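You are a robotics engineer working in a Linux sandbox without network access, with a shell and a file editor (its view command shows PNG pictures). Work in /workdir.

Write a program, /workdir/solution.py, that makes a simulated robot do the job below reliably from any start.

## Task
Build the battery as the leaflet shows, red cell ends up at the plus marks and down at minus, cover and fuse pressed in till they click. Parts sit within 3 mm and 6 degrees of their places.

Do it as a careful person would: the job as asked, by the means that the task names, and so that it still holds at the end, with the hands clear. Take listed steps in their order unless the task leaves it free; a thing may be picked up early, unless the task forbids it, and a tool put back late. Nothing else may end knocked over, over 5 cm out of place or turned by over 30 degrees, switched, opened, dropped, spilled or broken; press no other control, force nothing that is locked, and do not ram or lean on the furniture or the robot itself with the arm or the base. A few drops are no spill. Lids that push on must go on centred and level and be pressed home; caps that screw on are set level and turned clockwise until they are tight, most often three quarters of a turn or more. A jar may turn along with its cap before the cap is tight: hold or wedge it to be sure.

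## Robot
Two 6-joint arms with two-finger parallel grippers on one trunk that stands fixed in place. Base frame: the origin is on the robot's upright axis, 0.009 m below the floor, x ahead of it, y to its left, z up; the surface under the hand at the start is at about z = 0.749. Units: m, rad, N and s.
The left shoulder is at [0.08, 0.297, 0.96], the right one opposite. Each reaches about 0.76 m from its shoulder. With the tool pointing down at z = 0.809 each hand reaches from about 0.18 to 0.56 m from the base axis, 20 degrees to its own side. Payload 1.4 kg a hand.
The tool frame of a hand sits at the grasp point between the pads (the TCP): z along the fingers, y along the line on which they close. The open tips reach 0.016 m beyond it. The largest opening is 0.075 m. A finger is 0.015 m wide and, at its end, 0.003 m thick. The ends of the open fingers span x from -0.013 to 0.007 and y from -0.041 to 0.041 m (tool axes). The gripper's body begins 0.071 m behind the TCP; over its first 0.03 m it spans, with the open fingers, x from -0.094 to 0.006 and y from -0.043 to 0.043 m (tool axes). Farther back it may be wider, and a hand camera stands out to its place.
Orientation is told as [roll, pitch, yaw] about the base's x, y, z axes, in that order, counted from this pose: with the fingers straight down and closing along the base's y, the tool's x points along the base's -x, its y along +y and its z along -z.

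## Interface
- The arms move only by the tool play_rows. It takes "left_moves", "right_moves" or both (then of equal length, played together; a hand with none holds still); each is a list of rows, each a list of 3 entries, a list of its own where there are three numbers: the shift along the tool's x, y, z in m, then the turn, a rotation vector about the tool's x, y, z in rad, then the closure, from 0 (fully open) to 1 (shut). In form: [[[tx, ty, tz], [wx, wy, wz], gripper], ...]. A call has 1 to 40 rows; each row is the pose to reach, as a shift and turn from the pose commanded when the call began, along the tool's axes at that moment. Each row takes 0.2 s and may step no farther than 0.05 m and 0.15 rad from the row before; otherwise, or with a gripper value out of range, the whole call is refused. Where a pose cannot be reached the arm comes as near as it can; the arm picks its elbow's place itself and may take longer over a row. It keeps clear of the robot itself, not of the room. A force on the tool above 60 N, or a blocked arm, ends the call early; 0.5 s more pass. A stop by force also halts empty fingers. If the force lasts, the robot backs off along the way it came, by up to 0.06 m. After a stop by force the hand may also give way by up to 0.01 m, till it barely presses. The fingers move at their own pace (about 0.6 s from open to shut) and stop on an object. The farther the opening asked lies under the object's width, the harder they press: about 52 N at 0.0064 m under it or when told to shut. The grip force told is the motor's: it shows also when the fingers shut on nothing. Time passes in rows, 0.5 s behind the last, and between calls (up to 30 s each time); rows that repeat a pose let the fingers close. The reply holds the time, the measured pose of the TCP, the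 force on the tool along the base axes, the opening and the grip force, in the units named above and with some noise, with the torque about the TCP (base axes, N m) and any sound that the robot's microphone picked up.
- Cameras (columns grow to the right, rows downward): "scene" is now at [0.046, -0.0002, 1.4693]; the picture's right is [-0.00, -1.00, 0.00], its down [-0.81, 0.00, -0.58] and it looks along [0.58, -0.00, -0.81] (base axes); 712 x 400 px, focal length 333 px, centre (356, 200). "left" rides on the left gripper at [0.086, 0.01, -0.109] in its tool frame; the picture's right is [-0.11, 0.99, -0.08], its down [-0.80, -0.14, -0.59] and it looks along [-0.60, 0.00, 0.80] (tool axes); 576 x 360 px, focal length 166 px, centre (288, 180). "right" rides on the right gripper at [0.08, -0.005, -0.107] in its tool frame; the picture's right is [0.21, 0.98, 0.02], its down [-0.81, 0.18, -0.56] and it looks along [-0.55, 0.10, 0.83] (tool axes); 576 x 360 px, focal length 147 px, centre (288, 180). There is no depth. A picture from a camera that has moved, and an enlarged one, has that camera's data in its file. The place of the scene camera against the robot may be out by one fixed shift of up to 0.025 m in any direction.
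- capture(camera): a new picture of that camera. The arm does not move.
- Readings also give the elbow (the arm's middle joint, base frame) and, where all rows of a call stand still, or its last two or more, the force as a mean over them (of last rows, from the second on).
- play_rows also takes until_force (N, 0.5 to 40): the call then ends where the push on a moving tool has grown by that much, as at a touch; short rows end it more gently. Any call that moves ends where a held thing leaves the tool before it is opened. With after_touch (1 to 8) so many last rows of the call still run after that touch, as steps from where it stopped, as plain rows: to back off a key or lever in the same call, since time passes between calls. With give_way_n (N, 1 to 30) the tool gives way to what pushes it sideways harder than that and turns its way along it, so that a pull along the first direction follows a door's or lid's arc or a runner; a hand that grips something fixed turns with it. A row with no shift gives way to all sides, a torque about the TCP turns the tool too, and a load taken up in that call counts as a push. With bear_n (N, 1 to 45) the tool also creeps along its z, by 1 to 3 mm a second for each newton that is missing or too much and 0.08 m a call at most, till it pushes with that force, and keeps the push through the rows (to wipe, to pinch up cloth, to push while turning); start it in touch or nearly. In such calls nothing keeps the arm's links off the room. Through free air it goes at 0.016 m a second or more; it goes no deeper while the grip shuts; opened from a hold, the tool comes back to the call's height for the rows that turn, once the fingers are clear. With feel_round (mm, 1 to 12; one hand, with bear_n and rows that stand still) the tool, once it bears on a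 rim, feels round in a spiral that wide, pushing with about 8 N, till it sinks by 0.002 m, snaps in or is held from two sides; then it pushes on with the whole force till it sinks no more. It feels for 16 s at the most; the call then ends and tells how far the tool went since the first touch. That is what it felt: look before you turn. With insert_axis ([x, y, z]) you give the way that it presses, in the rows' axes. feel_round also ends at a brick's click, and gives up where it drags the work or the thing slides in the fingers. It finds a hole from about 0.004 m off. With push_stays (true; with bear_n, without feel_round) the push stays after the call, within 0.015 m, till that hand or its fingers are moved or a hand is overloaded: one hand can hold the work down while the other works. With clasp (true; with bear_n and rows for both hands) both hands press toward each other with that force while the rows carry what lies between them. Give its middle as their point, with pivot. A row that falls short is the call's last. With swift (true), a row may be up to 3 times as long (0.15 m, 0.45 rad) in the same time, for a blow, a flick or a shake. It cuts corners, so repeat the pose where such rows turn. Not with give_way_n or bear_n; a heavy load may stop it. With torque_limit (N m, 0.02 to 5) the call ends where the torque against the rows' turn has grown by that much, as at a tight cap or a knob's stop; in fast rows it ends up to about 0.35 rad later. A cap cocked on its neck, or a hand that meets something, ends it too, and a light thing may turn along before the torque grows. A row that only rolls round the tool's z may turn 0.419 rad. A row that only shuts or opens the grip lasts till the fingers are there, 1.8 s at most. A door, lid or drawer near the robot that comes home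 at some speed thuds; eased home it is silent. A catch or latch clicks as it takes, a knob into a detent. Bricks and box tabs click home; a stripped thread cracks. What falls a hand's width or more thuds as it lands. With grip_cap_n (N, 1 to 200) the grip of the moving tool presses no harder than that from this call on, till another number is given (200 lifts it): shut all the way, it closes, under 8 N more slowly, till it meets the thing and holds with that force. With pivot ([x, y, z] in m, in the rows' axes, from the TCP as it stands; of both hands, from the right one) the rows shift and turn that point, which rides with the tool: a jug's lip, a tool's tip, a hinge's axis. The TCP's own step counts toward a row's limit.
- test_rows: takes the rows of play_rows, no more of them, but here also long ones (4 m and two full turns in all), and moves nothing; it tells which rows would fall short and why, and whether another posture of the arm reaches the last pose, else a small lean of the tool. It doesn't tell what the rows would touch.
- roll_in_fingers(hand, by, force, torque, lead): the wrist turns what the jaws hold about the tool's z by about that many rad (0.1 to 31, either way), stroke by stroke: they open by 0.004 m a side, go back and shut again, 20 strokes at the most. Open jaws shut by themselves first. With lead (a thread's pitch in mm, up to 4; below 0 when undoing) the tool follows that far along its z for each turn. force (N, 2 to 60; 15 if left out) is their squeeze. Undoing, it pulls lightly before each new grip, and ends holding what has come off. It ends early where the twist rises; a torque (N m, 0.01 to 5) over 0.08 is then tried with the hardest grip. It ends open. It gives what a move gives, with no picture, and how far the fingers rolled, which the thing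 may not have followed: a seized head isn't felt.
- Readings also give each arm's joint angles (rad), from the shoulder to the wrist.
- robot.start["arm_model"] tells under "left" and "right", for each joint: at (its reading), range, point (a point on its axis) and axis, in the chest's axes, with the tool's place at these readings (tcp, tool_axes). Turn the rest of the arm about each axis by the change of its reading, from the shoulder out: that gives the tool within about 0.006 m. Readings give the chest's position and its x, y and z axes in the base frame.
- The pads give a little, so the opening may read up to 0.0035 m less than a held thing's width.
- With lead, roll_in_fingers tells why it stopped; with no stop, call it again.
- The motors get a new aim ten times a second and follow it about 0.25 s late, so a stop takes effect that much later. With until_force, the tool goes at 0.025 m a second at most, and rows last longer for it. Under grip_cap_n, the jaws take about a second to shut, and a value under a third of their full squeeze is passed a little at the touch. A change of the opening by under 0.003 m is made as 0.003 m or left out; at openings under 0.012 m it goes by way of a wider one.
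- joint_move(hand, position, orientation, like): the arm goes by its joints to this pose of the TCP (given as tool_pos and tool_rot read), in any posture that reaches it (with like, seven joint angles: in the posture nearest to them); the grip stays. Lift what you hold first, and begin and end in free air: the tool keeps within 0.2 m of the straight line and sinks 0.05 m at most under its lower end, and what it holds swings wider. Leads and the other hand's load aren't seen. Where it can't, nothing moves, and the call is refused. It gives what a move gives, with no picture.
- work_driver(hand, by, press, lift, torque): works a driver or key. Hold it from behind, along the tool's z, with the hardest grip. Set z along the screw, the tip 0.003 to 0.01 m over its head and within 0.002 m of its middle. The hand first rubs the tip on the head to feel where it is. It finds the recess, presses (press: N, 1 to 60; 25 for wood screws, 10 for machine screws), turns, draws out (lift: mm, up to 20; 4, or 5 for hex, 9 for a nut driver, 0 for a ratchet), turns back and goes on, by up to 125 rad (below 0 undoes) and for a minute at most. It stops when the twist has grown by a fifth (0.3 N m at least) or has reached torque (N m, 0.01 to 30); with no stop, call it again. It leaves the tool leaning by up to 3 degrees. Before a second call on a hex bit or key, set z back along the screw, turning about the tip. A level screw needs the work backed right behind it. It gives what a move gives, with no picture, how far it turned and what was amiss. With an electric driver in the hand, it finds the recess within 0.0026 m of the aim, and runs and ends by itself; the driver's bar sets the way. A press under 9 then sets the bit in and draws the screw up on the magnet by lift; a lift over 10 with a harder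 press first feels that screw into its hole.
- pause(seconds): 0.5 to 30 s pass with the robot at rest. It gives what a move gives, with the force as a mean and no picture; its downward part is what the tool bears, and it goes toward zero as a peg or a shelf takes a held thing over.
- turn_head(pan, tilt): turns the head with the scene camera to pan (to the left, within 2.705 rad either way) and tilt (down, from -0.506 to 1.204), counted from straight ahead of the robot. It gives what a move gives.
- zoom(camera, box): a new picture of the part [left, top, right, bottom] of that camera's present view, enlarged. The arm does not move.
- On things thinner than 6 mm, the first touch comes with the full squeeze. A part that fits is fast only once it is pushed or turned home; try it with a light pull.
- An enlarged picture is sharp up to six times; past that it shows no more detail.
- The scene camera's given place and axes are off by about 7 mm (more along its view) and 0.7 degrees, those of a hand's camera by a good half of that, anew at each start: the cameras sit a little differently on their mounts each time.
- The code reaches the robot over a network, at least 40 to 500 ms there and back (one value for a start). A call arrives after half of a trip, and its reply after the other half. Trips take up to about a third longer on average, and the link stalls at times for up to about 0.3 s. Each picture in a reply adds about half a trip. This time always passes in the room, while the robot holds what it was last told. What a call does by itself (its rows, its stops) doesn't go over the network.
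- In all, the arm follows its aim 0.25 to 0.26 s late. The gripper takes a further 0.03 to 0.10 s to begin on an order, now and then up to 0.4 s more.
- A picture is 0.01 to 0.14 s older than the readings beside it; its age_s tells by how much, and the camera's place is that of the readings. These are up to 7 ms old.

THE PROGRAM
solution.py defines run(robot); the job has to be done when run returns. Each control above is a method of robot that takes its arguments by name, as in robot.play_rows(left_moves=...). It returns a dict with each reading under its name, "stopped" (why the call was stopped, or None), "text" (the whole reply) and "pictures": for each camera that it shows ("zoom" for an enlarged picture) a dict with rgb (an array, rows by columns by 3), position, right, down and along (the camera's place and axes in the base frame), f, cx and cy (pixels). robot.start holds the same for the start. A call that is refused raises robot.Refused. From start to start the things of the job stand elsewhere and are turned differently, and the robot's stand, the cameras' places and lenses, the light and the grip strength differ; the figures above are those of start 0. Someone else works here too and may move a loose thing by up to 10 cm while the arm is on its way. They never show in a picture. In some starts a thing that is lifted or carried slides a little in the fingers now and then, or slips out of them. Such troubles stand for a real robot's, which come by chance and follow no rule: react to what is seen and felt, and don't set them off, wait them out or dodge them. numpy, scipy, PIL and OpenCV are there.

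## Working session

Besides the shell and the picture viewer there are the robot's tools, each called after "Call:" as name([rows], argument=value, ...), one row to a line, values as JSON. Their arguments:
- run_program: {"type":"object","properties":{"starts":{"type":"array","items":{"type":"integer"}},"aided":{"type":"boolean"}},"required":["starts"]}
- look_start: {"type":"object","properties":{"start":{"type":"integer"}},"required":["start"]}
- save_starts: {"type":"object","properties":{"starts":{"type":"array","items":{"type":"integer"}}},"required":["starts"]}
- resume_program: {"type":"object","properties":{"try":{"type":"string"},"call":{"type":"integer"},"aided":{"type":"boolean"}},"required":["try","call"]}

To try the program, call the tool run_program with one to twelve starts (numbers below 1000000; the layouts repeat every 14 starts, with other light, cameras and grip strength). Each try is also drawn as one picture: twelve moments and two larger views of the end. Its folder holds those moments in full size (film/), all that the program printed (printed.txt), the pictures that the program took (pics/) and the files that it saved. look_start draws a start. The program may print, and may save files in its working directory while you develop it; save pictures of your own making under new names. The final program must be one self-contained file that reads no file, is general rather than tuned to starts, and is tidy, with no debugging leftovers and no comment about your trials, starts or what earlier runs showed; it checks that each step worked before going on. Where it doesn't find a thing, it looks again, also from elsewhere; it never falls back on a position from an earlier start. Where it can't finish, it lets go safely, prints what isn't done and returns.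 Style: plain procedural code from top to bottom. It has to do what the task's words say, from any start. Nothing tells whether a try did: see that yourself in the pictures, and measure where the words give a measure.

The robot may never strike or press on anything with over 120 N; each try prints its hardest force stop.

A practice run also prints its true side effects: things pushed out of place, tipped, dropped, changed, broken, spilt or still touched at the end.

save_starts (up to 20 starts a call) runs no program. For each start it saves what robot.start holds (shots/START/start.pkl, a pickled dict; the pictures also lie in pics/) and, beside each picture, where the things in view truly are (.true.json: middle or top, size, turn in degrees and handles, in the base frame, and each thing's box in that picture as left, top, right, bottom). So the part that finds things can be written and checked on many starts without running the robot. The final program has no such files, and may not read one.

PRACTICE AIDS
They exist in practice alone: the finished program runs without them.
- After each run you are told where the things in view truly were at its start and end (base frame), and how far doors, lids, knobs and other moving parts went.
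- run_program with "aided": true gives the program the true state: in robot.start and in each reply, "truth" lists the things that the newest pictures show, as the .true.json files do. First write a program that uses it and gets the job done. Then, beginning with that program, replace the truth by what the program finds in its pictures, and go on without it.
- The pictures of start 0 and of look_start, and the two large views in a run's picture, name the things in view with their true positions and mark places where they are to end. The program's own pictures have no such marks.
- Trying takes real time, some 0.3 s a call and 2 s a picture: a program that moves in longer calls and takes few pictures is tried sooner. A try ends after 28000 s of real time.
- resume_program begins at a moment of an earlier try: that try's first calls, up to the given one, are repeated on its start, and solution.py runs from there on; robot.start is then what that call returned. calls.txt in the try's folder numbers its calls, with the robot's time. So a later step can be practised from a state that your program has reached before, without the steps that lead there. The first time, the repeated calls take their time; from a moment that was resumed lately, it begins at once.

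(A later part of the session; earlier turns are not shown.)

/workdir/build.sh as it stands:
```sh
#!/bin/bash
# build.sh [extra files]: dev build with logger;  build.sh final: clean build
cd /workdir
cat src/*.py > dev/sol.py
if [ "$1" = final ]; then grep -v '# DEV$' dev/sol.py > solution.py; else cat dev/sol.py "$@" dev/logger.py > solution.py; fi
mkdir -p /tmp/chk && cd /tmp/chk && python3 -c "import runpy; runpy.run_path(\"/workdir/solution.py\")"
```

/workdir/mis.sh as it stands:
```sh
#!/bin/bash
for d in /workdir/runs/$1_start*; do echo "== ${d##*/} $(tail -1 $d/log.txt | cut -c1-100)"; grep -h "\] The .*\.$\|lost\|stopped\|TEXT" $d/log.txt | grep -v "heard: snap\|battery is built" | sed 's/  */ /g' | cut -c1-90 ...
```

View /workdir/b.png

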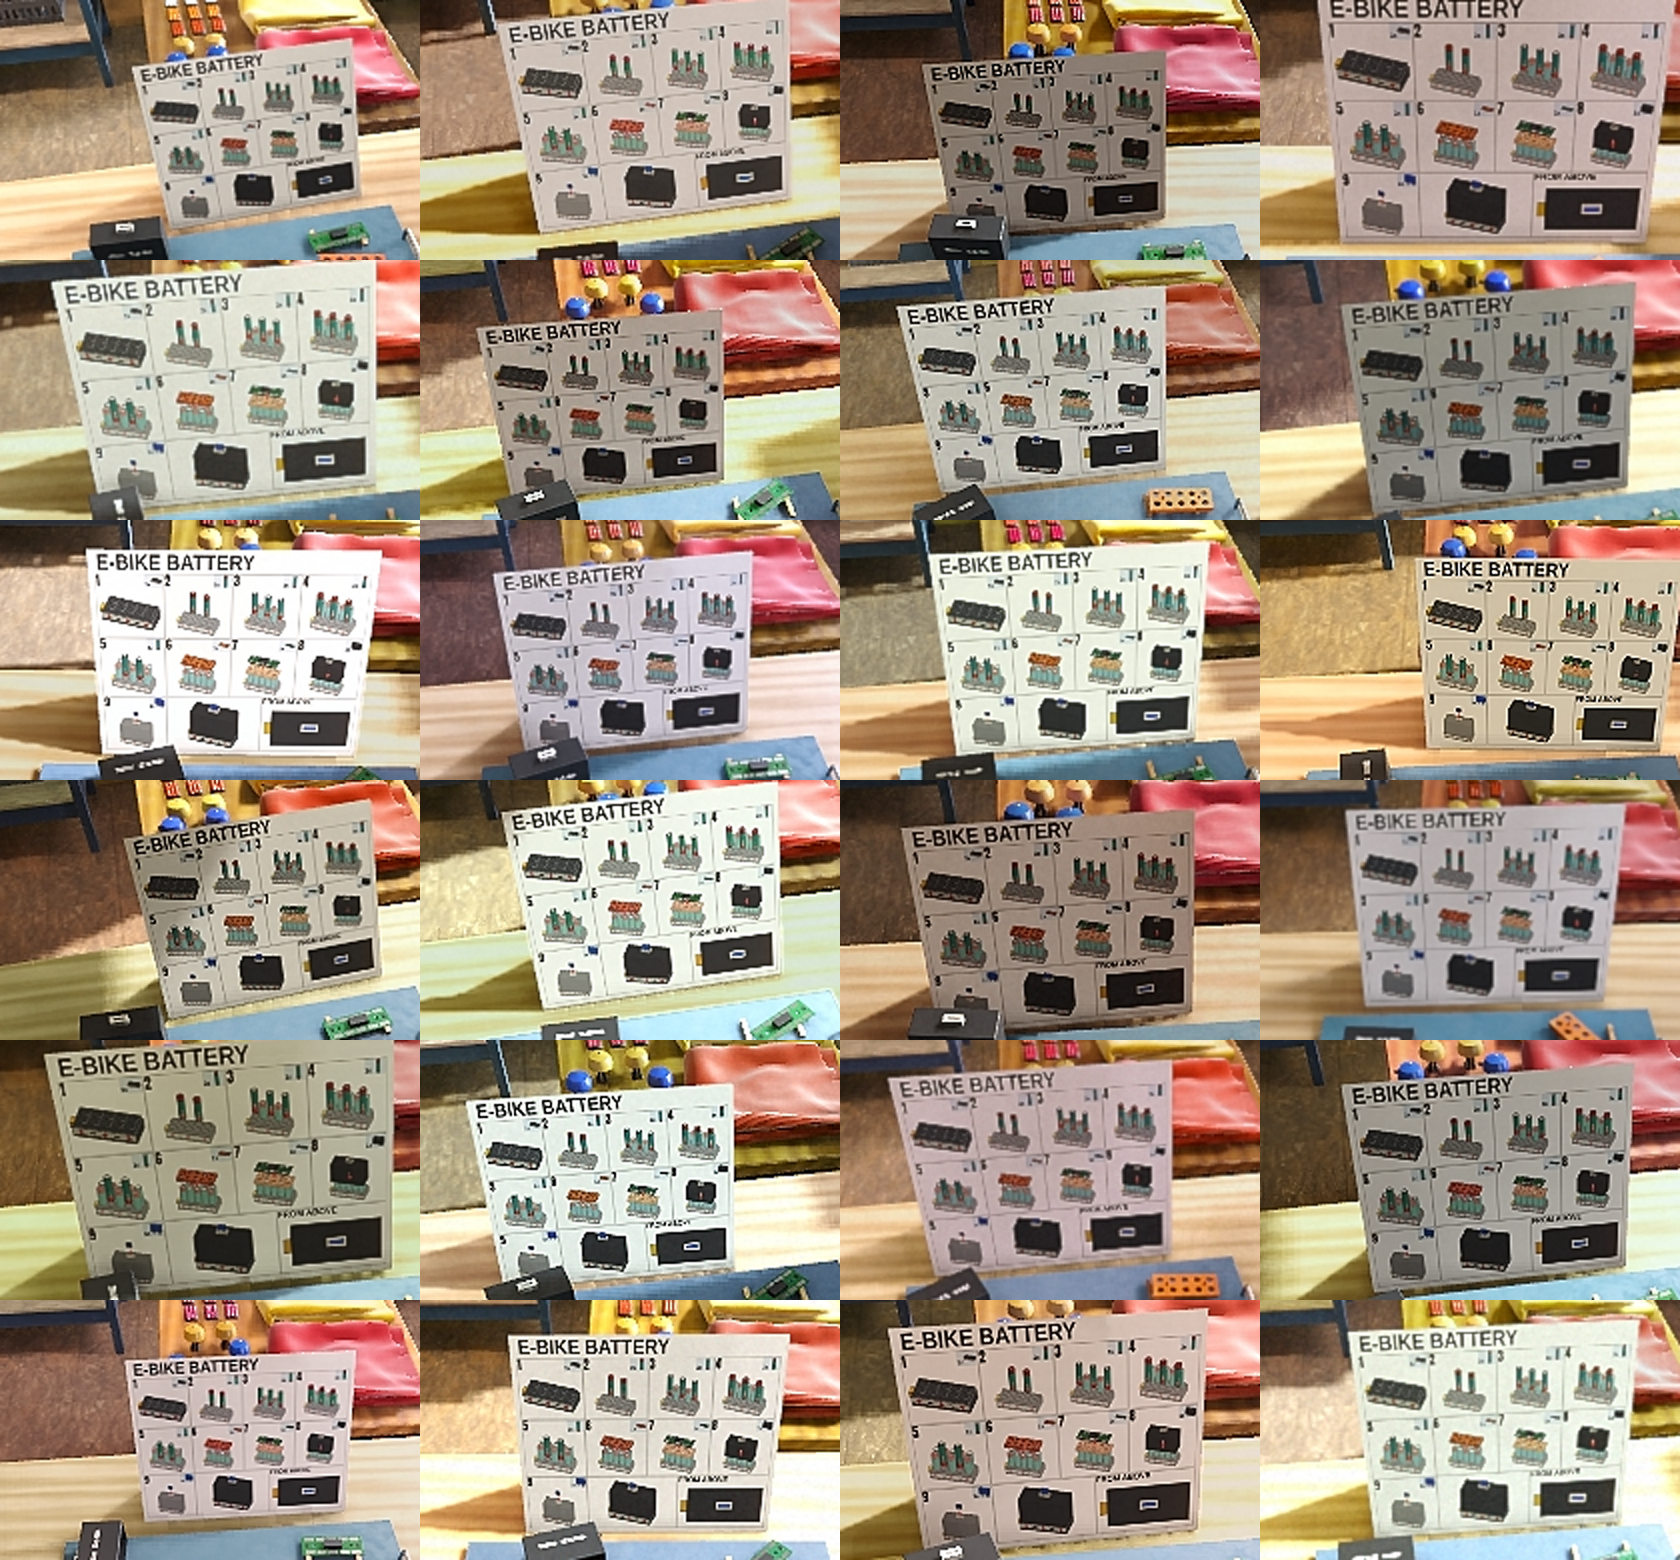

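```bash
cd /workdir && ./build.sh
```

```text
(no output)
```

Call:
run_program(starts=[250,251,253,255,256,258,259,260,261,262,264,265])

```text
start 250: the program ran to its end; ended at 1015 s after 644 calls; force stops 0; side effects: none; picture: runs/064_start250/film.png
truly, at the start (base frame, m): battery cell middle [0.436, -0.081, 0.787], turned -120.0 degrees; battery cell middle [0.434, -0.013, 0.787], turned 128.0 degrees; battery cell middle [0.451, 0.056, 0.787], turned -139.0 degrees; battery cell middle [0.446, 0.15, 0.787], turned -172.0 degrees; battery cell middle [0.473, -0.064, 0.787], turned 148.0 degrees; battery cell middle [0.487, 0.053, 0.787], turned 127.0 degrees; battery cell middle [0.493, 0.101, 0.787], turned 83.0 degrees; battery cell middle [0.516, -0.068, 0.787], turned -119.0 degrees; battery cell middle [0.538, -0.003, 0.787], turned -161.0 degrees; battery cell middle [0.573, 0.047, 0.787], turned -104.0 degrees; cell spacer middle [0.588, -0.355, 0.771], turned -111.0 degrees; contact board middle [0.5, -0.336, 0.767], turned -100.0 degrees; battery cover middle [0.631, 0.001, 0.793], turned 82.0 degrees; blade fuse middle [0.401, -0.251, 0.756], turned -150.0 degrees; battery base middle [0.546, -0.157, 0.767], turned -95.0 degrees; battery kit board middle [0.546, -0.162, 0.766], turned -95.0 degrees
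truly, at the end (base frame, m): battery cell middle [0.563, -0.19, 0.791], turned -171.0 degrees; battery cell middle [0.57, -0.123, 0.791], turned 153.0 degrees; battery cell middle [0.541, -0.188, 0.791], turned -174.0 degrees; battery cell middle [0.543, -0.166, 0.791], turned 153.0 degrees; battery cell middle [0.568, -0.146, 0.791], turned 157.0 degrees; battery cell middle [0.546, -0.143, 0.791], turned 123.0 degrees; battery cell middle [0.547, -0.121, 0.791], turned 63.0 degrees; battery cell middle [0.566, -0.168, 0.791], turned -80.0 degrees; battery cell middle [0.539, -0.211, 0.791], turned -110.0 degrees; cell spacer middle [0.555, -0.167, 0.826], turned -96.0 degrees; contact board middle [0.554, -0.167, 0.833], turned -95.0 degrees; battery cover middle [0.555, -0.167, 0.812], turned 85.0 degrees; blade fuse middle [0.555, -0.166, 0.854], turned 84.0 degrees; folded blue t-shirt middle [0.468, -0.624, 0.793], turned -95.0 degrees; folded blue t-shirt middle [0.469, -0.624, 0.772], turned -94.0 degrees; folded blue t-shirt middle [0.472, -0.632, 0.751], turned -97.0 degrees
real s 1507 cpu 112

start 251: the program ran to its end; ended at 1219 s after 735 calls; force stops 0; side effects: none; picture: runs/064_start251/film.png
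truly, at the start (base frame, m): battery cell middle [0.367, 0.043, 0.755], turned -96.0 degrees; battery cell middle [0.43, 0.094, 0.791], turned 126.0 degrees; battery cell middle [0.446, 0.163, 0.791], turned -47.0 degrees; battery cell middle [0.482, 0.246, 0.791], turned 4.0 degrees; battery cell middle [0.444, 0.037, 0.791], turned 35.0 degrees; battery cell middle [0.49, 0.137, 0.791], turned 61.0 degrees; battery cell middle [0.492, 0.187, 0.791], turned 105.0 degrees; battery cell middle [0.52, 0.036, 0.791], turned -6.0 degrees; battery cell middle [0.534, 0.11, 0.791], turned -148.0 degrees; battery cell middle [0.536, 0.16, 0.791], turned 3.0 degrees; cell spacer middle [0.523, -0.197, 0.774], turned 70.0 degrees; contact board middle [0.615, -0.225, 0.772], turned 88.0 degrees; battery cover middle [0.626, 0.14, 0.785], turned 4.0 degrees; blade fuse middle [0.437, -0.257, 0.761], turned -73.0 degrees; blue t-shirt middle [0.541, 0.452, 0.778], its own corners (two of the hem, then the upper outer ends) [[0.463, 0.448, 0.748], [0.536, 0.455, 0.748], [0.588, 0.349, 0.747], [0.49, 0.529, 0.747]], the middle of its top edge [0.625, 0.425, 0.752], 20% lying open; battery base middle [0.551, -0.042, 0.772], turned -92.0 degrees
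truly, at the end (base frame, m): battery cell middle [0.545, -0.092, 0.795], turned 32.0 degrees; battery cell middle [0.571, -0.005, 0.795], turned 139.0 degrees; battery cell middle [0.546, -0.07, 0.795], turned -48.0 degrees; battery cell middle [0.547, -0.048, 0.795], turned -27.0 degrees; battery cell middle [0.57, -0.027, 0.795], turned 32.0 degrees; battery cell middle [0.568, -0.071, 0.795], turned 74.0 degrees; battery cell middle [0.569, -0.049, 0.795], turned 22.0 degrees; battery cell middle [0.549, -0.004, 0.795], turned -14.0 degrees; cell spacer middle [0.558, -0.049, 0.83], turned 88.0 degrees; contact board middle [0.557, -0.049, 0.836], turned 88.0 degrees; battery cover middle [0.558, -0.048, 0.815], turned -92.0 degrees; blade fuse middle [0.558, -0.048, 0.857], turned 85.0 degrees; folded blue t-shirt middle [0.498, -0.513, 0.798], turned -92.0 degrees; folded blue t-shirt middle [0.499, -0.512, 0.777], turned -91.0 degrees; folded blue t-shirt middle [0.502, -0.519, 0.756], turned -93.0 degrees; blue t-shirt middle [0.541, 0.452, 0.778], its own corners (two of the hem, then the upper outer ends) [[0.463, 0.448, 0.748], [0.536, 0.455, 0.748], [0.588, 0.349, 0.747], [0.49, 0.529, 0.747]], the middle of its top edge [0.625, 0.425, 0.752], 20% lying open
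real s 1707 cpu 134

start 253: the program ran to its end; ended at 1478 s after 765 calls; force stops 0; side effects: none; picture: runs/064_start253/film.png
truly, at the start (base frame, m): battery cell middle [0.453, 0.036, 0.781], turned -130.0 degrees; battery cell middle [0.449, 0.084, 0.781], turned 88.0 degrees; battery cell middle [0.431, 0.15, 0.781], turned 85.0 degrees; battery cell middle [0.441, 0.204, 0.781], turned 71.0 degrees; battery cell middle [0.484, -0.001, 0.781], turned -34.0 degrees; battery cell middle [0.492, 0.089, 0.781], turned -61.0 degrees; battery cell middle [0.485, 0.159, 0.781], turned 67.0 degrees; battery cell middle [0.53, 0.022, 0.781], turned -160.0 degrees; battery cell middle [0.534, 0.092, 0.781], turned 65.0 degrees; battery cell middle [0.53, 0.139, 0.781], turned 161.0 degrees; cell spacer middle [0.565, -0.222, 0.766], turned -85.0 degrees; contact board middle [0.658, -0.23, 0.761], turned -59.0 degrees; battery cover middle [0.626, 0.079, 0.775], turned 94.0 degrees; blade fuse middle [0.459, -0.202, 0.752], turned -109.0 degrees; battery base middle [0.568, -0.049, 0.762], turned -85.0 degrees; battery kit board middle [0.569, -0.054, 0.761], turned -85.0 degrees
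truly, at the end (base frame, m): battery cell middle [0.588, -0.077, 0.785], turned 174.0 degrees; battery cell middle [0.563, -0.037, 0.785], turned 64.0 degrees; battery cell middle [0.567, -0.079, 0.785], turned 60.0 degrees; battery cell middle [0.569, -0.1, 0.785], turned -59.0 degrees; battery cell middle [0.584, -0.035, 0.785], turned -45.0 degrees; battery cell middle [0.59, -0.098, 0.785], turned -117.0 degrees; battery cell middle [0.565, -0.058, 0.785], turned 43.0 degrees; battery cell middle [0.586, -0.056, 0.785], turned 12.0 degrees; battery cell middle [0.562, -0.016, 0.785], turned 138.0 degrees; cell spacer middle [0.576, -0.057, 0.817], turned -85.0 degrees; contact board middle [0.575, -0.058, 0.824], turned 95.0 degrees; battery cover middle [0.576, -0.057, 0.804], turned 95.0 degrees; blade fuse middle [0.576, -0.057, 0.844], turned 93.0 degrees; blue t-shirt middle [0.495, 0.44, 0.77], its own corners (two of the hem, then the upper outer ends) [[0.419, 0.426, 0.74], [0.49, 0.442, 0.74], [0.555, 0.344, 0.74], [0.435, 0.51, 0.74]], the middle of its top edge [0.582, 0.424, 0.744], 20% lying open; folded blue t-shirt middle [0.576, -0.522, 0.79], turned -85.0 degrees; folded blue t-shirt middle [0.577, -0.522, 0.769], turned -83.0 degrees
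real s 1956 cpu 136

start 255: the program ran to its end; ended at 1128 s after 709 calls; force stops 0; side effects: none; picture: runs/064_start255/film.png
truly, at the start (base frame, m): battery cell middle [0.412, -0.042, 0.789], turned -155.0 degrees; battery cell middle [0.447, 0.039, 0.789], turned -135.0 degrees; battery cell middle [0.434, 0.135, 0.789], turned -11.0 degrees; battery cell middle [0.453, 0.19, 0.789], turned 46.0 degrees; battery cell middle [0.496, -0.06, 0.789], turned -174.0 degrees; battery cell middle [0.49, 0.086, 0.789], turned -67.0 degrees; battery cell middle [0.48, 0.119, 0.789], turned -147.0 degrees; battery cell middle [0.512, -0.011, 0.789], turned -80.0 degrees; battery cell middle [0.533, 0.057, 0.789], turned -178.0 degrees; battery cell middle [0.537, 0.106, 0.789], turned -140.0 degrees; cell spacer middle [0.587, -0.264, 0.77], turned 31.0 degrees; contact board middle [0.479, -0.284, 0.77], turned 103.0 degrees; battery cover middle [0.59, 0.082, 0.783], turned 81.0 degrees; blade fuse middle [0.388, -0.263, 0.759], turned 101.0 degrees; battery base middle [0.541, -0.093, 0.769], turned -95.0 degrees; battery kit board middle [0.54, -0.098, 0.768], turned -95.0 degrees
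truly, at the end (base frame, m): battery cell middle [0.556, -0.081, 0.793], turned -175.0 degrees; battery cell middle [0.55, -0.146, 0.793], turned -2.0 degrees; battery cell middle [0.533, -0.101, 0.793], turned 27.0 degrees; battery cell middle [0.552, -0.124, 0.793], turned -150.0 degrees; battery cell middle [0.535, -0.079, 0.793], turned -71.0 degrees; battery cell middle [0.529, -0.144, 0.793], turned 162.0 degrees; battery cell middle [0.531, -0.122, 0.793], turned -143.0 degrees; battery cell middle [0.537, -0.057, 0.793], turned -129.0 degrees; cell spacer middle [0.544, -0.102, 0.827], turned 85.0 degrees; contact board middle [0.543, -0.102, 0.833], turned -95.0 degrees; battery cover middle [0.544, -0.102, 0.813], turned -96.0 degrees; blade fuse middle [0.544, -0.101, 0.854], turned 85.0 degrees; folded blue t-shirt middle [0.462, -0.561, 0.796], turned -95.0 degrees; folded blue t-shirt middle [0.464, -0.56, 0.775], turned -94.0 degrees; folded blue t-shirt middle [0.466, -0.568, 0.754], turned -97.0 degrees; blue t-shirt middle [0.558, 0.4, 0.776], its own corners (two of the hem, then the upper outer ends) [[0.48, 0.4, 0.746], [0.553, 0.404, 0.746], [0.6, 0.295, 0.746], [0.511, 0.48, 0.746]], the middle of its top edge [0.641, 0.368, 0.75], 20% lying open
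real s 1613 cpu 111

start 256: the program ran to its end; ended at 1251 s after 820 calls; force stops 0; side effects: none; picture: runs/064_start256/film.png
truly, at the start (base frame, m): battery cell middle [0.441, 0.034, 0.783], turned -91.0 degrees; battery cell middle [0.442, 0.149, 0.783], turned 138.0 degrees; battery cell middle [0.426, 0.224, 0.783], turned -42.0 degrees; battery cell middle [0.456, 0.266, 0.783], turned 61.0 degrees; battery cell middle [0.488, 0.039, 0.783], turned 176.0 degrees; battery cell middle [0.487, 0.177, 0.783], turned 145.0 degrees; battery cell middle [0.466, 0.214, 0.783], turned -11.0 degrees; battery cell middle [0.537, 0.102, 0.783], turned 132.0 degrees; battery cell middle [0.535, 0.154, 0.783], turned -78.0 degrees; battery cell middle [0.532, 0.205, 0.783], turned 164.0 degrees; cell spacer middle [0.538, -0.198, 0.767], turned 84.0 degrees; contact board middle [0.623, -0.186, 0.764], turned 102.0 degrees; battery cover middle [0.648, 0.176, 0.777], turned 11.0 degrees; blade fuse middle [0.411, -0.173, 0.74], turned -67.0 degrees; battery base middle [0.564, 0.0, 0.763], turned -87.0 degrees; battery kit board middle [0.564, -0.005, 0.762], turned -87.0 degrees
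truly, at the end (base frame, m): battery cell middle [0.553, 0.038, 0.787], turned -74.0 degrees; battery cell middle [0.576, 0.039, 0.787], turned 155.0 degrees; battery cell middle [0.557, -0.03, 0.787], turned -40.0 degrees; battery cell middle [0.556, -0.007, 0.787], turned 34.0 degrees; battery cell middle [0.58, -0.029, 0.787], turned 179.0 degrees; battery cell middle [0.555, 0.015, 0.787], turned 132.0 degrees; battery cell middle [0.558, -0.053, 0.787], turned -22.0 degrees; battery cell middle [0.581, -0.051, 0.787], turned -121.0 degrees; battery cell middle [0.577, 0.017, 0.787], turned 137.0 degrees; cell spacer middle [0.567, -0.007, 0.823], turned 93.0 degrees; contact board middle [0.567, -0.007, 0.83], turned -87.0 degrees; battery cover middle [0.567, -0.007, 0.808], turned 93.0 degrees; blade fuse middle [0.567, -0.006, 0.851], turned 91.0 degrees; blue t-shirt middle [0.515, 0.491, 0.769], its own corners (two of the hem, then the upper outer ends) [[0.438, 0.481, 0.739], [0.509, 0.494, 0.739], [0.57, 0.392, 0.739], [0.458, 0.564, 0.739]], the middle of its top edge [0.601, 0.471, 0.743], 20% lying open; folded blue t-shirt middle [0.549, -0.474, 0.789], turned -87.0 degrees; folded blue t-shirt middle [0.55, -0.473, 0.768], turned -86.0 degrees
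real s 1812 cpu 134

start 258: the program ran to its end; ended at 1059 s after 673 calls; force stops 0; side effects: none; picture: runs/064_start258/film.png
truly, at the start (base frame, m): battery cell middle [0.398, 0.033, 0.785], turned -56.0 degrees; battery cell middle [0.412, 0.123, 0.785], turned -4.0 degrees; battery cell middle [0.391, 0.159, 0.785], turned 98.0 degrees; battery cell middle [0.394, 0.247, 0.785], turned 154.0 degrees; battery cell middle [0.45, 0.047, 0.785], turned 83.0 degrees; battery cell middle [0.458, 0.15, 0.785], turned -13.0 degrees; battery cell middle [0.456, 0.202, 0.785], turned 122.0 degrees; battery cell middle [0.506, 0.074, 0.785], turned -57.0 degrees; battery cell middle [0.505, 0.126, 0.785], turned 51.0 degrees; battery cell middle [0.535, 0.158, 0.785], turned 97.0 degrees; cell spacer middle [0.608, -0.229, 0.769], turned -95.0 degrees; contact board middle [0.505, -0.227, 0.763], turned 134.0 degrees; battery cover middle [0.593, 0.184, 0.779], turned -62.0 degrees; blade fuse middle [0.412, -0.276, 0.755], turned 77.0 degrees; folded blue t-shirt middle [0.51, -0.502, 0.791], turned -88.0 degrees; folded blue t-shirt middle [0.512, -0.501, 0.77], turned -87.0 degrees
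truly, at the end (base frame, m): battery cell middle [0.545, -0.013, 0.789], turned -86.0 degrees; battery cell middle [0.523, -0.059, 0.789], turned -32.0 degrees; battery cell middle [0.545, -0.036, 0.789], turned 115.0 degrees; battery cell middle [0.523, -0.082, 0.789], turned 170.0 degrees; battery cell middle [0.545, -0.059, 0.789], turned 84.0 degrees; battery cell middle [0.546, -0.081, 0.789], turned -77.0 degrees; battery cell middle [0.522, -0.037, 0.789], turned 94.0 degrees; battery cell middle [0.544, 0.009, 0.789], turned -26.0 degrees; battery cell middle [0.521, -0.014, 0.789], turned 37.0 degrees; cell spacer middle [0.534, -0.036, 0.825], turned -89.0 degrees; contact board middle [0.533, -0.037, 0.832], turned -89.0 degrees; battery cover middle [0.534, -0.036, 0.81], turned -89.0 degrees; blade fuse middle [0.534, -0.036, 0.853], turned 91.0 degrees; blue t-shirt middle [0.49, 0.463, 0.771], its own corners (two of the hem, then the upper outer ends) [[0.412, 0.454, 0.741], [0.484, 0.466, 0.741], [0.544, 0.364, 0.741], [0.434, 0.537, 0.741]], the middle of its top edge [0.575, 0.442, 0.745], 20% lying open; folded blue t-shirt middle [0.51, -0.502, 0.791], turned -88.0 degrees; folded blue t-shirt middle [0.512, -0.501, 0.77], turned -87.0 degrees
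real s 1546 cpu 113

start 259: the program ran to its end; ended at 1134 s after 690 calls; force stops 0; side effects: none; picture: runs/064_start259/film.png
truly, at the start (base frame, m): battery cell middle [0.416, 0.003, 0.788], turned 130.0 degrees; battery cell middle [0.429, 0.034, 0.788], turned -40.0 degrees; battery cell middle [0.394, 0.086, 0.788], turned -22.0 degrees; battery cell middle [0.391, 0.237, 0.776], turned -126.0 degrees; battery cell middle [0.461, 0.032, 0.788], turned -7.0 degrees; battery cell middle [0.436, 0.077, 0.788], turned -127.0 degrees; battery cell middle [0.468, 0.113, 0.788], turned 148.0 degrees; battery cell middle [0.487, 0.002, 0.788], turned -38.0 degrees; battery cell middle [0.506, 0.06, 0.788], turned -137.0 degrees; battery cell middle [0.503, 0.112, 0.788], turned -141.0 degrees; cell spacer middle [0.5, -0.279, 0.768], turned -179.0 degrees; contact board middle [0.61, -0.294, 0.766], turned 102.0 degrees; battery cover middle [0.586, 0.107, 0.782], turned -68.0 degrees; blade fuse middle [0.444, -0.224, 0.757], turned 100.0 degrees; battery base middle [0.537, -0.093, 0.768], turned -87.0 degrees; blue t-shirt middle [0.482, 0.397, 0.774], its own corners (two of the hem, then the upper outer ends) [[0.405, 0.386, 0.744], [0.476, 0.4, 0.744], [0.538, 0.299, 0.743], [0.424, 0.47, 0.743]], the middle of its top edge [0.568, 0.378, 0.747], 20% lying open
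truly, at the end (base frame, m): battery cell middle [0.547, -0.079, 0.792], turned 102.0 degrees; battery cell middle [0.524, -0.08, 0.792], turned -68.0 degrees; battery cell middle [0.55, -0.147, 0.792], turned 11.0 degrees; battery cell middle [0.523, -0.057, 0.792], turned -153.0 degrees; battery cell middle [0.527, -0.148, 0.792], turned -19.0 degrees; battery cell middle [0.548, -0.102, 0.792], turned -64.0 degrees; battery cell middle [0.525, -0.102, 0.792], turned 126.0 degrees; battery cell middle [0.526, -0.125, 0.792], turned -51.0 degrees; battery cell middle [0.549, -0.124, 0.792], turned -153.0 degrees; cell spacer middle [0.536, -0.102, 0.828], turned -88.0 degrees; contact board middle [0.536, -0.102, 0.834], turned -88.0 degrees; battery cover middle [0.537, -0.102, 0.813], turned 92.0 degrees; blade fuse middle [0.537, -0.102, 0.856], turned 92.0 degrees; blue t-shirt middle [0.482, 0.397, 0.774], its own corners (two of the hem, then the upper outer ends) [[0.405, 0.386, 0.744], [0.476, 0.4, 0.744], [0.538, 0.299, 0.743], [0.424, 0.47, 0.743]], the middle of its top edge [0.568, 0.378, 0.747], 20% lying open; folded blue t-shirt middle [0.528, -0.567, 0.794], turned -87.0 degrees; folded blue t-shirt middle [0.529, -0.566, 0.773], turned -86.0 degrees
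real s 1711 cpu 114

start 260: the program ran to its end; ended at 1342 s after 731 calls; force stops 0; side effects: none; picture: runs/064_start260/film.png
truly, at the start (base frame, m): battery cell middle [0.38, -0.011, 0.781], turned -148.0 degrees; battery cell middle [0.403, 0.114, 0.781], turned 99.0 degrees; battery cell middle [0.404, 0.191, 0.781], turned 1.0 degrees; battery cell middle [0.41, 0.253, 0.781], turned -31.0 degrees; battery cell middle [0.465, -0.003, 0.781], turned 34.0 degrees; battery cell middle [0.446, 0.163, 0.781], turned 95.0 degrees; battery cell middle [0.45, 0.217, 0.781], turned -68.0 degrees; battery cell middle [0.495, 0.061, 0.781], turned -156.0 degrees; battery cell middle [0.496, 0.113, 0.781], turned 176.0 degrees; battery cell middle [0.486, 0.185, 0.781], turned 111.0 degrees; cell spacer middle [0.508, -0.229, 0.765], turned 90.0 degrees; contact board middle [0.597, -0.231, 0.761], turned 85.0 degrees; battery cover middle [0.599, 0.188, 0.775], turned 177.0 degrees; blade fuse middle [0.383, -0.293, 0.75], turned -67.0 degrees; folded blue t-shirt middle [0.475, -0.514, 0.787], turned -91.0 degrees; blue t-shirt middle [0.495, 0.451, 0.766], its own corners (two of the hem, then the upper outer ends) [[0.417, 0.445, 0.736], [0.49, 0.454, 0.736], [0.545, 0.349, 0.736], [0.442, 0.527, 0.736]], the middle of its top edge [0.58, 0.426, 0.74], 20% lying open
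truly, at the end (base frame, m): battery cell middle [0.537, -0.029, 0.785], turned -165.0 degrees; battery cell middle [0.537, -0.006, 0.785], turned 113.0 degrees; battery cell middle [0.514, -0.074, 0.785], turned 4.0 degrees; battery cell middle [0.513, -0.097, 0.785], turned 179.0 degrees; battery cell middle [0.536, -0.075, 0.785], turned -13.0 degrees; battery cell middle [0.514, -0.029, 0.785], turned 80.0 degrees; battery cell middle [0.514, -0.051, 0.785], turned -100.0 degrees; battery cell middle [0.536, -0.097, 0.785], turned -111.0 degrees; battery cell middle [0.536, -0.051, 0.785], turned 116.0 degrees; battery cell middle [0.515, -0.006, 0.785], turned 127.0 degrees; cell spacer middle [0.525, -0.052, 0.82], turned 89.0 degrees; contact board middle [0.525, -0.052, 0.827], turned 89.0 degrees; battery cover middle [0.525, -0.051, 0.806], turned 90.0 degrees; blade fuse middle [0.525, -0.051, 0.849], turned 88.0 degrees; folded blue t-shirt middle [0.475, -0.514, 0.787], turned -91.0 degrees; folded blue t-shirt middle [0.476, -0.514, 0.766], turned -89.0 degrees
real s 1856 cpu 109

start 261: the program ran to its end; ended at 1012 s after 683 calls; force stops 0; side effects: none; picture: runs/064_start261/film.png
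truly, at the start (base frame, m): battery cell middle [0.428, -0.014, 0.791], turned 145.0 degrees; battery cell middle [0.429, 0.058, 0.791], turned -161.0 degrees; battery cell middle [0.445, 0.157, 0.791], turned -125.0 degrees; battery cell middle [0.432, 0.189, 0.791], turned 80.0 degrees; battery cell middle [0.485, 0.048, 0.791], turned 112.0 degrees; battery cell middle [0.468, 0.096, 0.791], turned -22.0 degrees; battery cell middle [0.486, 0.171, 0.791], turned -93.0 degrees; battery cell middle [0.505, 0.01, 0.791], turned 50.0 degrees; battery cell middle [0.534, 0.068, 0.791], turned 111.0 degrees; battery cell middle [0.547, 0.097, 0.791], turned -2.0 degrees; cell spacer middle [0.497, -0.271, 0.775], turned 83.0 degrees; contact board middle [0.599, -0.293, 0.771], turned 129.0 degrees; battery cover middle [0.643, 0.032, 0.785], turned 101.0 degrees; blade fuse middle [0.398, -0.336, 0.76], turned 143.0 degrees; folded blue t-shirt middle [0.449, -0.554, 0.797], turned -96.0 degrees; folded blue t-shirt middle [0.45, -0.553, 0.776], turned -95.0 degrees
truly, at the end (base frame, m): battery cell middle [0.559, -0.076, 0.795], turned 122.0 degrees; battery cell middle [0.561, -0.053, 0.795], turned -136.0 degrees; battery cell middle [0.536, -0.073, 0.795], turned -145.0 degrees; battery cell middle [0.529, -0.14, 0.795], turned 4.0 degrees; battery cell middle [0.554, -0.121, 0.795], turned 105.0 degrees; battery cell middle [0.551, -0.143, 0.795], turned 4.0 degrees; battery cell middle [0.539, -0.05, 0.795], turned -98.0 degrees; battery cell middle [0.556, -0.098, 0.795], turned 90.0 degrees; battery cell middle [0.531, -0.118, 0.795], turned 105.0 degrees; battery cell middle [0.533, -0.096, 0.795], turned -52.0 degrees; cell spacer middle [0.545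, -0.097, 0.83], turned 83.0 degrees; contact board middle [0.545, -0.097, 0.837], turned -97.0 degrees; battery cover middle [0.545, -0.097, 0.816], turned 83.0 degrees; blade fuse middle [0.545, -0.096, 0.858], turned 83.0 degrees; folded blue t-shirt middle [0.449, -0.554, 0.797], turned -96.0 degrees; folded blue t-shirt middle [0.45, -0.553, 0.776], turned -95.0 degrees
real s 1491 cpu 106

start 262: the program ran to its end; ended at 1078 s after 733 calls; force stops 0; side effects: none; picture: runs/064_start262/film.png
truly, at the start (base frame, m): battery cell middle [0.383, 0.028, 0.791], turned 6.0 degrees; battery cell middle [0.401, 0.058, 0.791], turned -117.0 degrees; battery cell middle [0.393, 0.136, 0.791], turned -128.0 degrees; battery cell middle [0.414, 0.25, 0.778], turned -144.0 degrees; battery cell middle [0.46, 0.002, 0.791], turned -16.0 degrees; battery cell middle [0.447, 0.085, 0.791], turned -168.0 degrees; battery cell middle [0.446, 0.137, 0.791], turned 66.0 degrees; battery cell middle [0.495, 0.009, 0.791], turned -114.0 degrees; battery cell middle [0.494, 0.06, 0.791], turned 118.0 degrees; battery cell middle [0.538, 0.131, 0.791], turned -10.0 degrees; cell spacer middle [0.486, -0.303, 0.773], turned 76.0 degrees; contact board middle [0.596, -0.278, 0.771], turned -89.0 degrees; battery cover middle [0.606, 0.085, 0.797], turned 106.0 degrees; blade fuse middle [0.422, -0.229, 0.76], turned 70.0 degrees; blue t-shirt middle [0.483, 0.398, 0.776], its own corners (two of the hem, then the upper outer ends) [[0.405, 0.39, 0.746], [0.477, 0.401, 0.746], [0.536, 0.298, 0.746], [0.428, 0.473, 0.746]], the middle of its top edge [0.568, 0.376, 0.75], 20% lying open; battery base middle [0.52, -0.094, 0.771], turned -89.0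 degrees
truly, at the end (base frame, m): battery cell middle [0.537, -0.081, 0.795], turned -26.0 degrees; battery cell middle [0.537, -0.059, 0.795], turned -74.0 degrees; battery cell middle [0.515, -0.127, 0.795], turned -173.0 degrees; battery cell middle [0.514, -0.104, 0.795], turned -143.0 degrees; battery cell middle [0.514, -0.059, 0.795], turned -16.0 degrees; battery cell middle [0.537, -0.149, 0.795], turned -139.0 degrees; battery cell middle [0.538, -0.126, 0.795], turned 7.0 degrees; battery cell middle [0.537, -0.104, 0.795], turned -69.0 degrees; battery cell middle [0.515, -0.149, 0.795], turned -10.0 degrees; cell spacer middle [0.526, -0.104, 0.83], turned 91.0 degrees; contact board middle [0.525, -0.104, 0.837], turned -89.0 degrees; battery cover middle [0.526, -0.104, 0.816], turned 91.0 degrees; blade fuse middle [0.526, -0.104, 0.859], turned 89.0 degrees; blue t-shirt middle [0.483, 0.398, 0.776], its own corners (two of the hem, then the upper outer ends) [[0.405, 0.39, 0.746], [0.477, 0.401, 0.746], [0.536, 0.298, 0.746], [0.428, 0.473, 0.746]], the middle of its top edge [0.568, 0.376, 0.75], 20% lying open; folded blue t-shirt middle [0.493, -0.567, 0.797], turned -89.0 degrees; folded blue t-shirt middle [0.494, -0.567, 0.776], turned -88.0 degrees
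real s 1703 cpu 116

start 264: the program ran to its end; ended at 1042 s after 690 calls; force stops 0; side effects: none; picture: runs/064_start264/film.png
truly, at the start (base frame, m): battery cell middle [0.436, -0.081, 0.787], turned -120.0 degrees; battery cell middle [0.434, -0.013, 0.787], turned 128.0 degrees; battery cell middle [0.451, 0.056, 0.787], turned -139.0 degrees; battery cell middle [0.446, 0.15, 0.787], turned -172.0 degrees; battery cell middle [0.473, -0.064, 0.787], turned 148.0 degrees; battery cell middle [0.487, 0.053, 0.787], turned 127.0 degrees; battery cell middle [0.493, 0.101, 0.787], turned 83.0 degrees; battery cell middle [0.516, -0.068, 0.787], turned -119.0 degrees; battery cell middle [0.538, -0.003, 0.787], turned -161.0 degrees; battery cell middle [0.573, 0.047, 0.787], turned -104.0 degrees; cell spacer middle [0.588, -0.355, 0.771], turned -111.0 degrees; contact board middle [0.5, -0.336, 0.767], turned -100.0 degrees; battery cover middle [0.631, 0.001, 0.793], turned 82.0 degrees; blade fuse middle [0.401, -0.251, 0.756], turned -150.0 degrees; battery base middle [0.546, -0.157, 0.767], turned -95.0 degrees; battery kit board middle [0.546, -0.162, 0.766], turned -95.0 degrees
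truly, at the end (base frame, m): battery cell middle [0.549, -0.121, 0.791], turned -126.0 degrees; battery cell middle [0.571, -0.124, 0.791], turned 152.0 degrees; battery cell middle [0.542, -0.189, 0.791], turned -174.0 degrees; battery cell middle [0.54, -0.211, 0.791], turned 154.0 degrees; battery cell middle [0.565, -0.19, 0.791], turned 142.0 degrees; battery cell middle [0.546, -0.144, 0.791], turned 121.0 degrees; battery cell middle [0.569, -0.146, 0.791], turned 48.0 degrees; battery cell middle [0.567, -0.168, 0.791], turned -82.0 degrees; battery cell middle [0.544, -0.166, 0.791], turned -129.0 degrees; cell spacer middle [0.555, -0.167, 0.826], turned -95.0 degrees; contact board middle [0.556, -0.167, 0.833], turned -95.0 degrees; battery cover middle [0.555, -0.167, 0.812], turned 85.0 degrees; blade fuse middle [0.555, -0.167, 0.854], turned 85.0 degrees; folded blue t-shirt middle [0.468, -0.624, 0.793], turned -95.0 degrees; folded blue t-shirt middle [0.469, -0.624, 0.772], turned -94.0 degrees; folded blue t-shirt middle [0.472, -0.632, 0.751], turned -97.0 degrees
real s 1550 cpu 114

start 265: the program ran to its end; ended at 1306 s after 771 calls; force stops 1, the hardest at 60 N; side effects: none; picture: runs/064_start265/film.png
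truly, at the start (base frame, m): battery cell middle [0.361, 0.043, 0.755], turned -103.0 degrees; battery cell middle [0.43, 0.094, 0.791], turned 126.0 degrees; battery cell middle [0.446, 0.164, 0.791], turned -47.0 degrees; battery cell middle [0.482, 0.247, 0.791], turned 4.0 degrees; battery cell middle [0.443, 0.037, 0.791], turned 35.0 degrees; battery cell middle [0.49, 0.137, 0.791], turned 61.0 degrees; battery cell middle [0.492, 0.187, 0.791], turned 105.0 degrees; battery cell middle [0.52, 0.037, 0.791], turned -6.0 degrees; battery cell middle [0.534, 0.11, 0.791], turned -148.0 degrees; battery cell middle [0.536, 0.16, 0.791], turned 3.0 degrees; cell spacer middle [0.523, -0.197, 0.774], turned 70.0 degrees; contact board middle [0.615, -0.225, 0.772], turned 88.0 degrees; battery cover middle [0.626, 0.14, 0.785], turned 4.0 degrees; blade fuse middle [0.437, -0.257, 0.761], turned -73.0 degrees; battery base middle [0.551, -0.041, 0.772], turned -92.0 degrees; battery kit board middle [0.551, -0.046, 0.77], turned -92.0 degrees
truly, at the end (base frame, m): battery cell middle [0.548, -0.093, 0.795], turned 40.0 degrees; battery cell middle [0.572, -0.05, 0.795], turned 140.0 degrees; battery cell middle [0.549, -0.071, 0.795], turned -61.0 degrees; battery cell middle [0.549, -0.049, 0.795], turned -14.0 degrees; battery cell middle [0.572, -0.028, 0.795], turned 33.0 degrees; battery cell middle [0.57, -0.094, 0.795], turned 14.0 degrees; battery cell middle [0.571, -0.072, 0.795], turned 72.0 degrees; battery cell middle [0.55, -0.027, 0.795], turned -165.0 degrees; battery cell middle [0.551, -0.005, 0.795], turned 18.0 degrees; cell spacer middle [0.561, -0.05, 0.83], turned 88.0 degrees; contact board middle [0.56, -0.049, 0.836], turned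 88.0 degrees; battery cover middle [0.561, -0.049, 0.815], turned -93.0 degrees; blade fuse middle [0.561, -0.049, 0.857], turned 87.0 degrees; folded blue t-shirt middle [0.498, -0.512, 0.798], turned -92.0 degrees; folded blue t-shirt middle [0.499, -0.512, 0.777], turned -91.0 degrees; folded blue t-shirt middle [0.503, -0.519, 0.756], turned -93.0 degrees
real s 1852 cpu 142
```

```bash
cd /workdir && ./mis.sh 064 | grep -v '^$'; for d in runs/06[34]_start*; do echo -n "$(grep -c 'heard: snap' $d/log.txt) "; done; echo; grep -h "leant" runs/06[34]_start*/log.txt | head -3; ./build.sh final && python3 dev/lint.py; wc -l solution.py; grep -n "DEV\|dev_\|open(\|pickle\|imwrite\|truth" solution.py; grep -n "print(" solution.py | cut -c1-130; grep -n "#" solution.py | grep -v "# -----" | sed 's/.*#/#/' | cut -c1-150
```

```text
== 064_start250 [644] The battery is built.
== 064_start251 [735] The battery is built.
== 064_start253 [765] The battery is built.
[495] The cover was not gripped. [611] The fuse does not lie as it seemed to. [615] lost fuse [-101. -92. 2.] [620] The fuse does not lie as it seemed to. 
== 064_start255 [709] The battery is built.
== 064_start256 [820] The battery is built.
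[51] The fuse is not where it was. [77] lost fuse [-104. -30. 2.] [153] The cell did not go in. [349] The cell did not go in. [467] The cell did not go in. [531] The cell did not go in. 
== 064_start258 [673] The battery is built.
== 064_start259 [690] The battery is built.
[509] The cover did not go in. 
== 064_start260 [731] The battery is built.
[650] The fuse did not go in. 
== 064_start261 [683] The battery is built.
[303] TEXT stopped in row 7 (left hand): the held thing left the tool; the commanded pose  [303] A move was stopped: stopped in row 7 (left hand): the held thing left the tool; the  [305] The cell was not gripped. 
== 064_start262 [733] The battery is built.
[321] The cell did not go in. [586] The fuse did not go in. [608] The fuse did not go in. [631] The fuse did not go in. 
== 064_start264 [690] The battery is built.
== 064_start265 [771] The battery is built.
[179] The cell did not go in. [352] TEXT stopped in row 7 (left hand): the held thing left the tool; the commanded pose  [352] A move was stopped: stopped in row 7 (left hand): the held thing left the tool; the  [354] The cell was not gripped. [732] A move was stopped: stopped in row 4 (right hand): the force on the tool passed its  
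2 2 2 2 2 2 2 2 2 2 2 2 2 2 2 2 2 2 2 2 2 2 2 2 
unused top ['run']
UNDEFINED in move {'speed', 'free'}
key never read left
key never read spacer
2189 lines; longest [144, 145, 146, 148, 148] 10
['            print("A move was stopped:", reply["stopped"] or "out of reach")', '        print("The fuse does not lie as it seemed to.")', '        print("The", part["kind"], "is not where it was.")', '        print("The way to the", part["kind"], "is blocked.")', '    print("The", part["kind"], "was not gripped.")', '        print("The", part["kind"], "caught on something.")', '        print("The", part["kind"], "did not go in.")', '    print("The", part["kind"], "is not in its seat.")', '    print("Not done: " + "; ".join(faults) + "." if faults else "The battery is built.")']
2188 solution.py
258:            print("A move was stopped:", reply["stopped"] or "out of reach")
1687:        print("The fuse does not lie as it seemed to.")
1690:        print("The", part["kind"], "is not where it was.")
1698:        print("The way to the", part["kind"], "is blocked.")
1710:    print("The", part["kind"], "was not gripped.")
1747:        print("The", part["kind"], "caught on something.")
1843:        print("The", part["kind"], "did not go in.")
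2072:    print("The", part["kind"], "is not in its seat.")
2188:    print("Not done: " + "; ".join(faults) + "." if faults else "The battery is built.")
# roughly; the hands' cameras measure it
# for each hand: its aim, its readings and its calibration
# the board's pose and scale, the scene camera, and what is known of the parts
# An outline has a row for each of its points: place, direction (the inside is on its left), and how the
# colour changes from inside to outside (zeros where any change will do).
# The likely sizes of an arm's errors: its joints' zeros, a shift of its readings, and the shift and turn of its camera.
# Poses of the left hand from which its camera sees the label: place, bearing, lean and roll.
# A part's y runs along the battery and its z points up as it is built in; a cell's z points to its red end.
# For each kind: the height of its origin when built in, and how much higher it begins to engage,
# clears all that is built before it, and is in far enough to be let go.
# Let go upright in the mouth of its socket, the fuse would topple. So it goes in leaning, one blade first.
# the size of the patch of colour, and the step and span of the search around it
# with the number of places to try
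# how far a part may be from where it is thought to be
# large blue things lie on the table
# a crowd of cells has as many edges, but nothing dark between them
# what it costs to come nearer than so many mm
# it holds against a light pull
# a part that stands less than so many millimetres over its seat is home
# it may be in its seat, which the search leaves out
```

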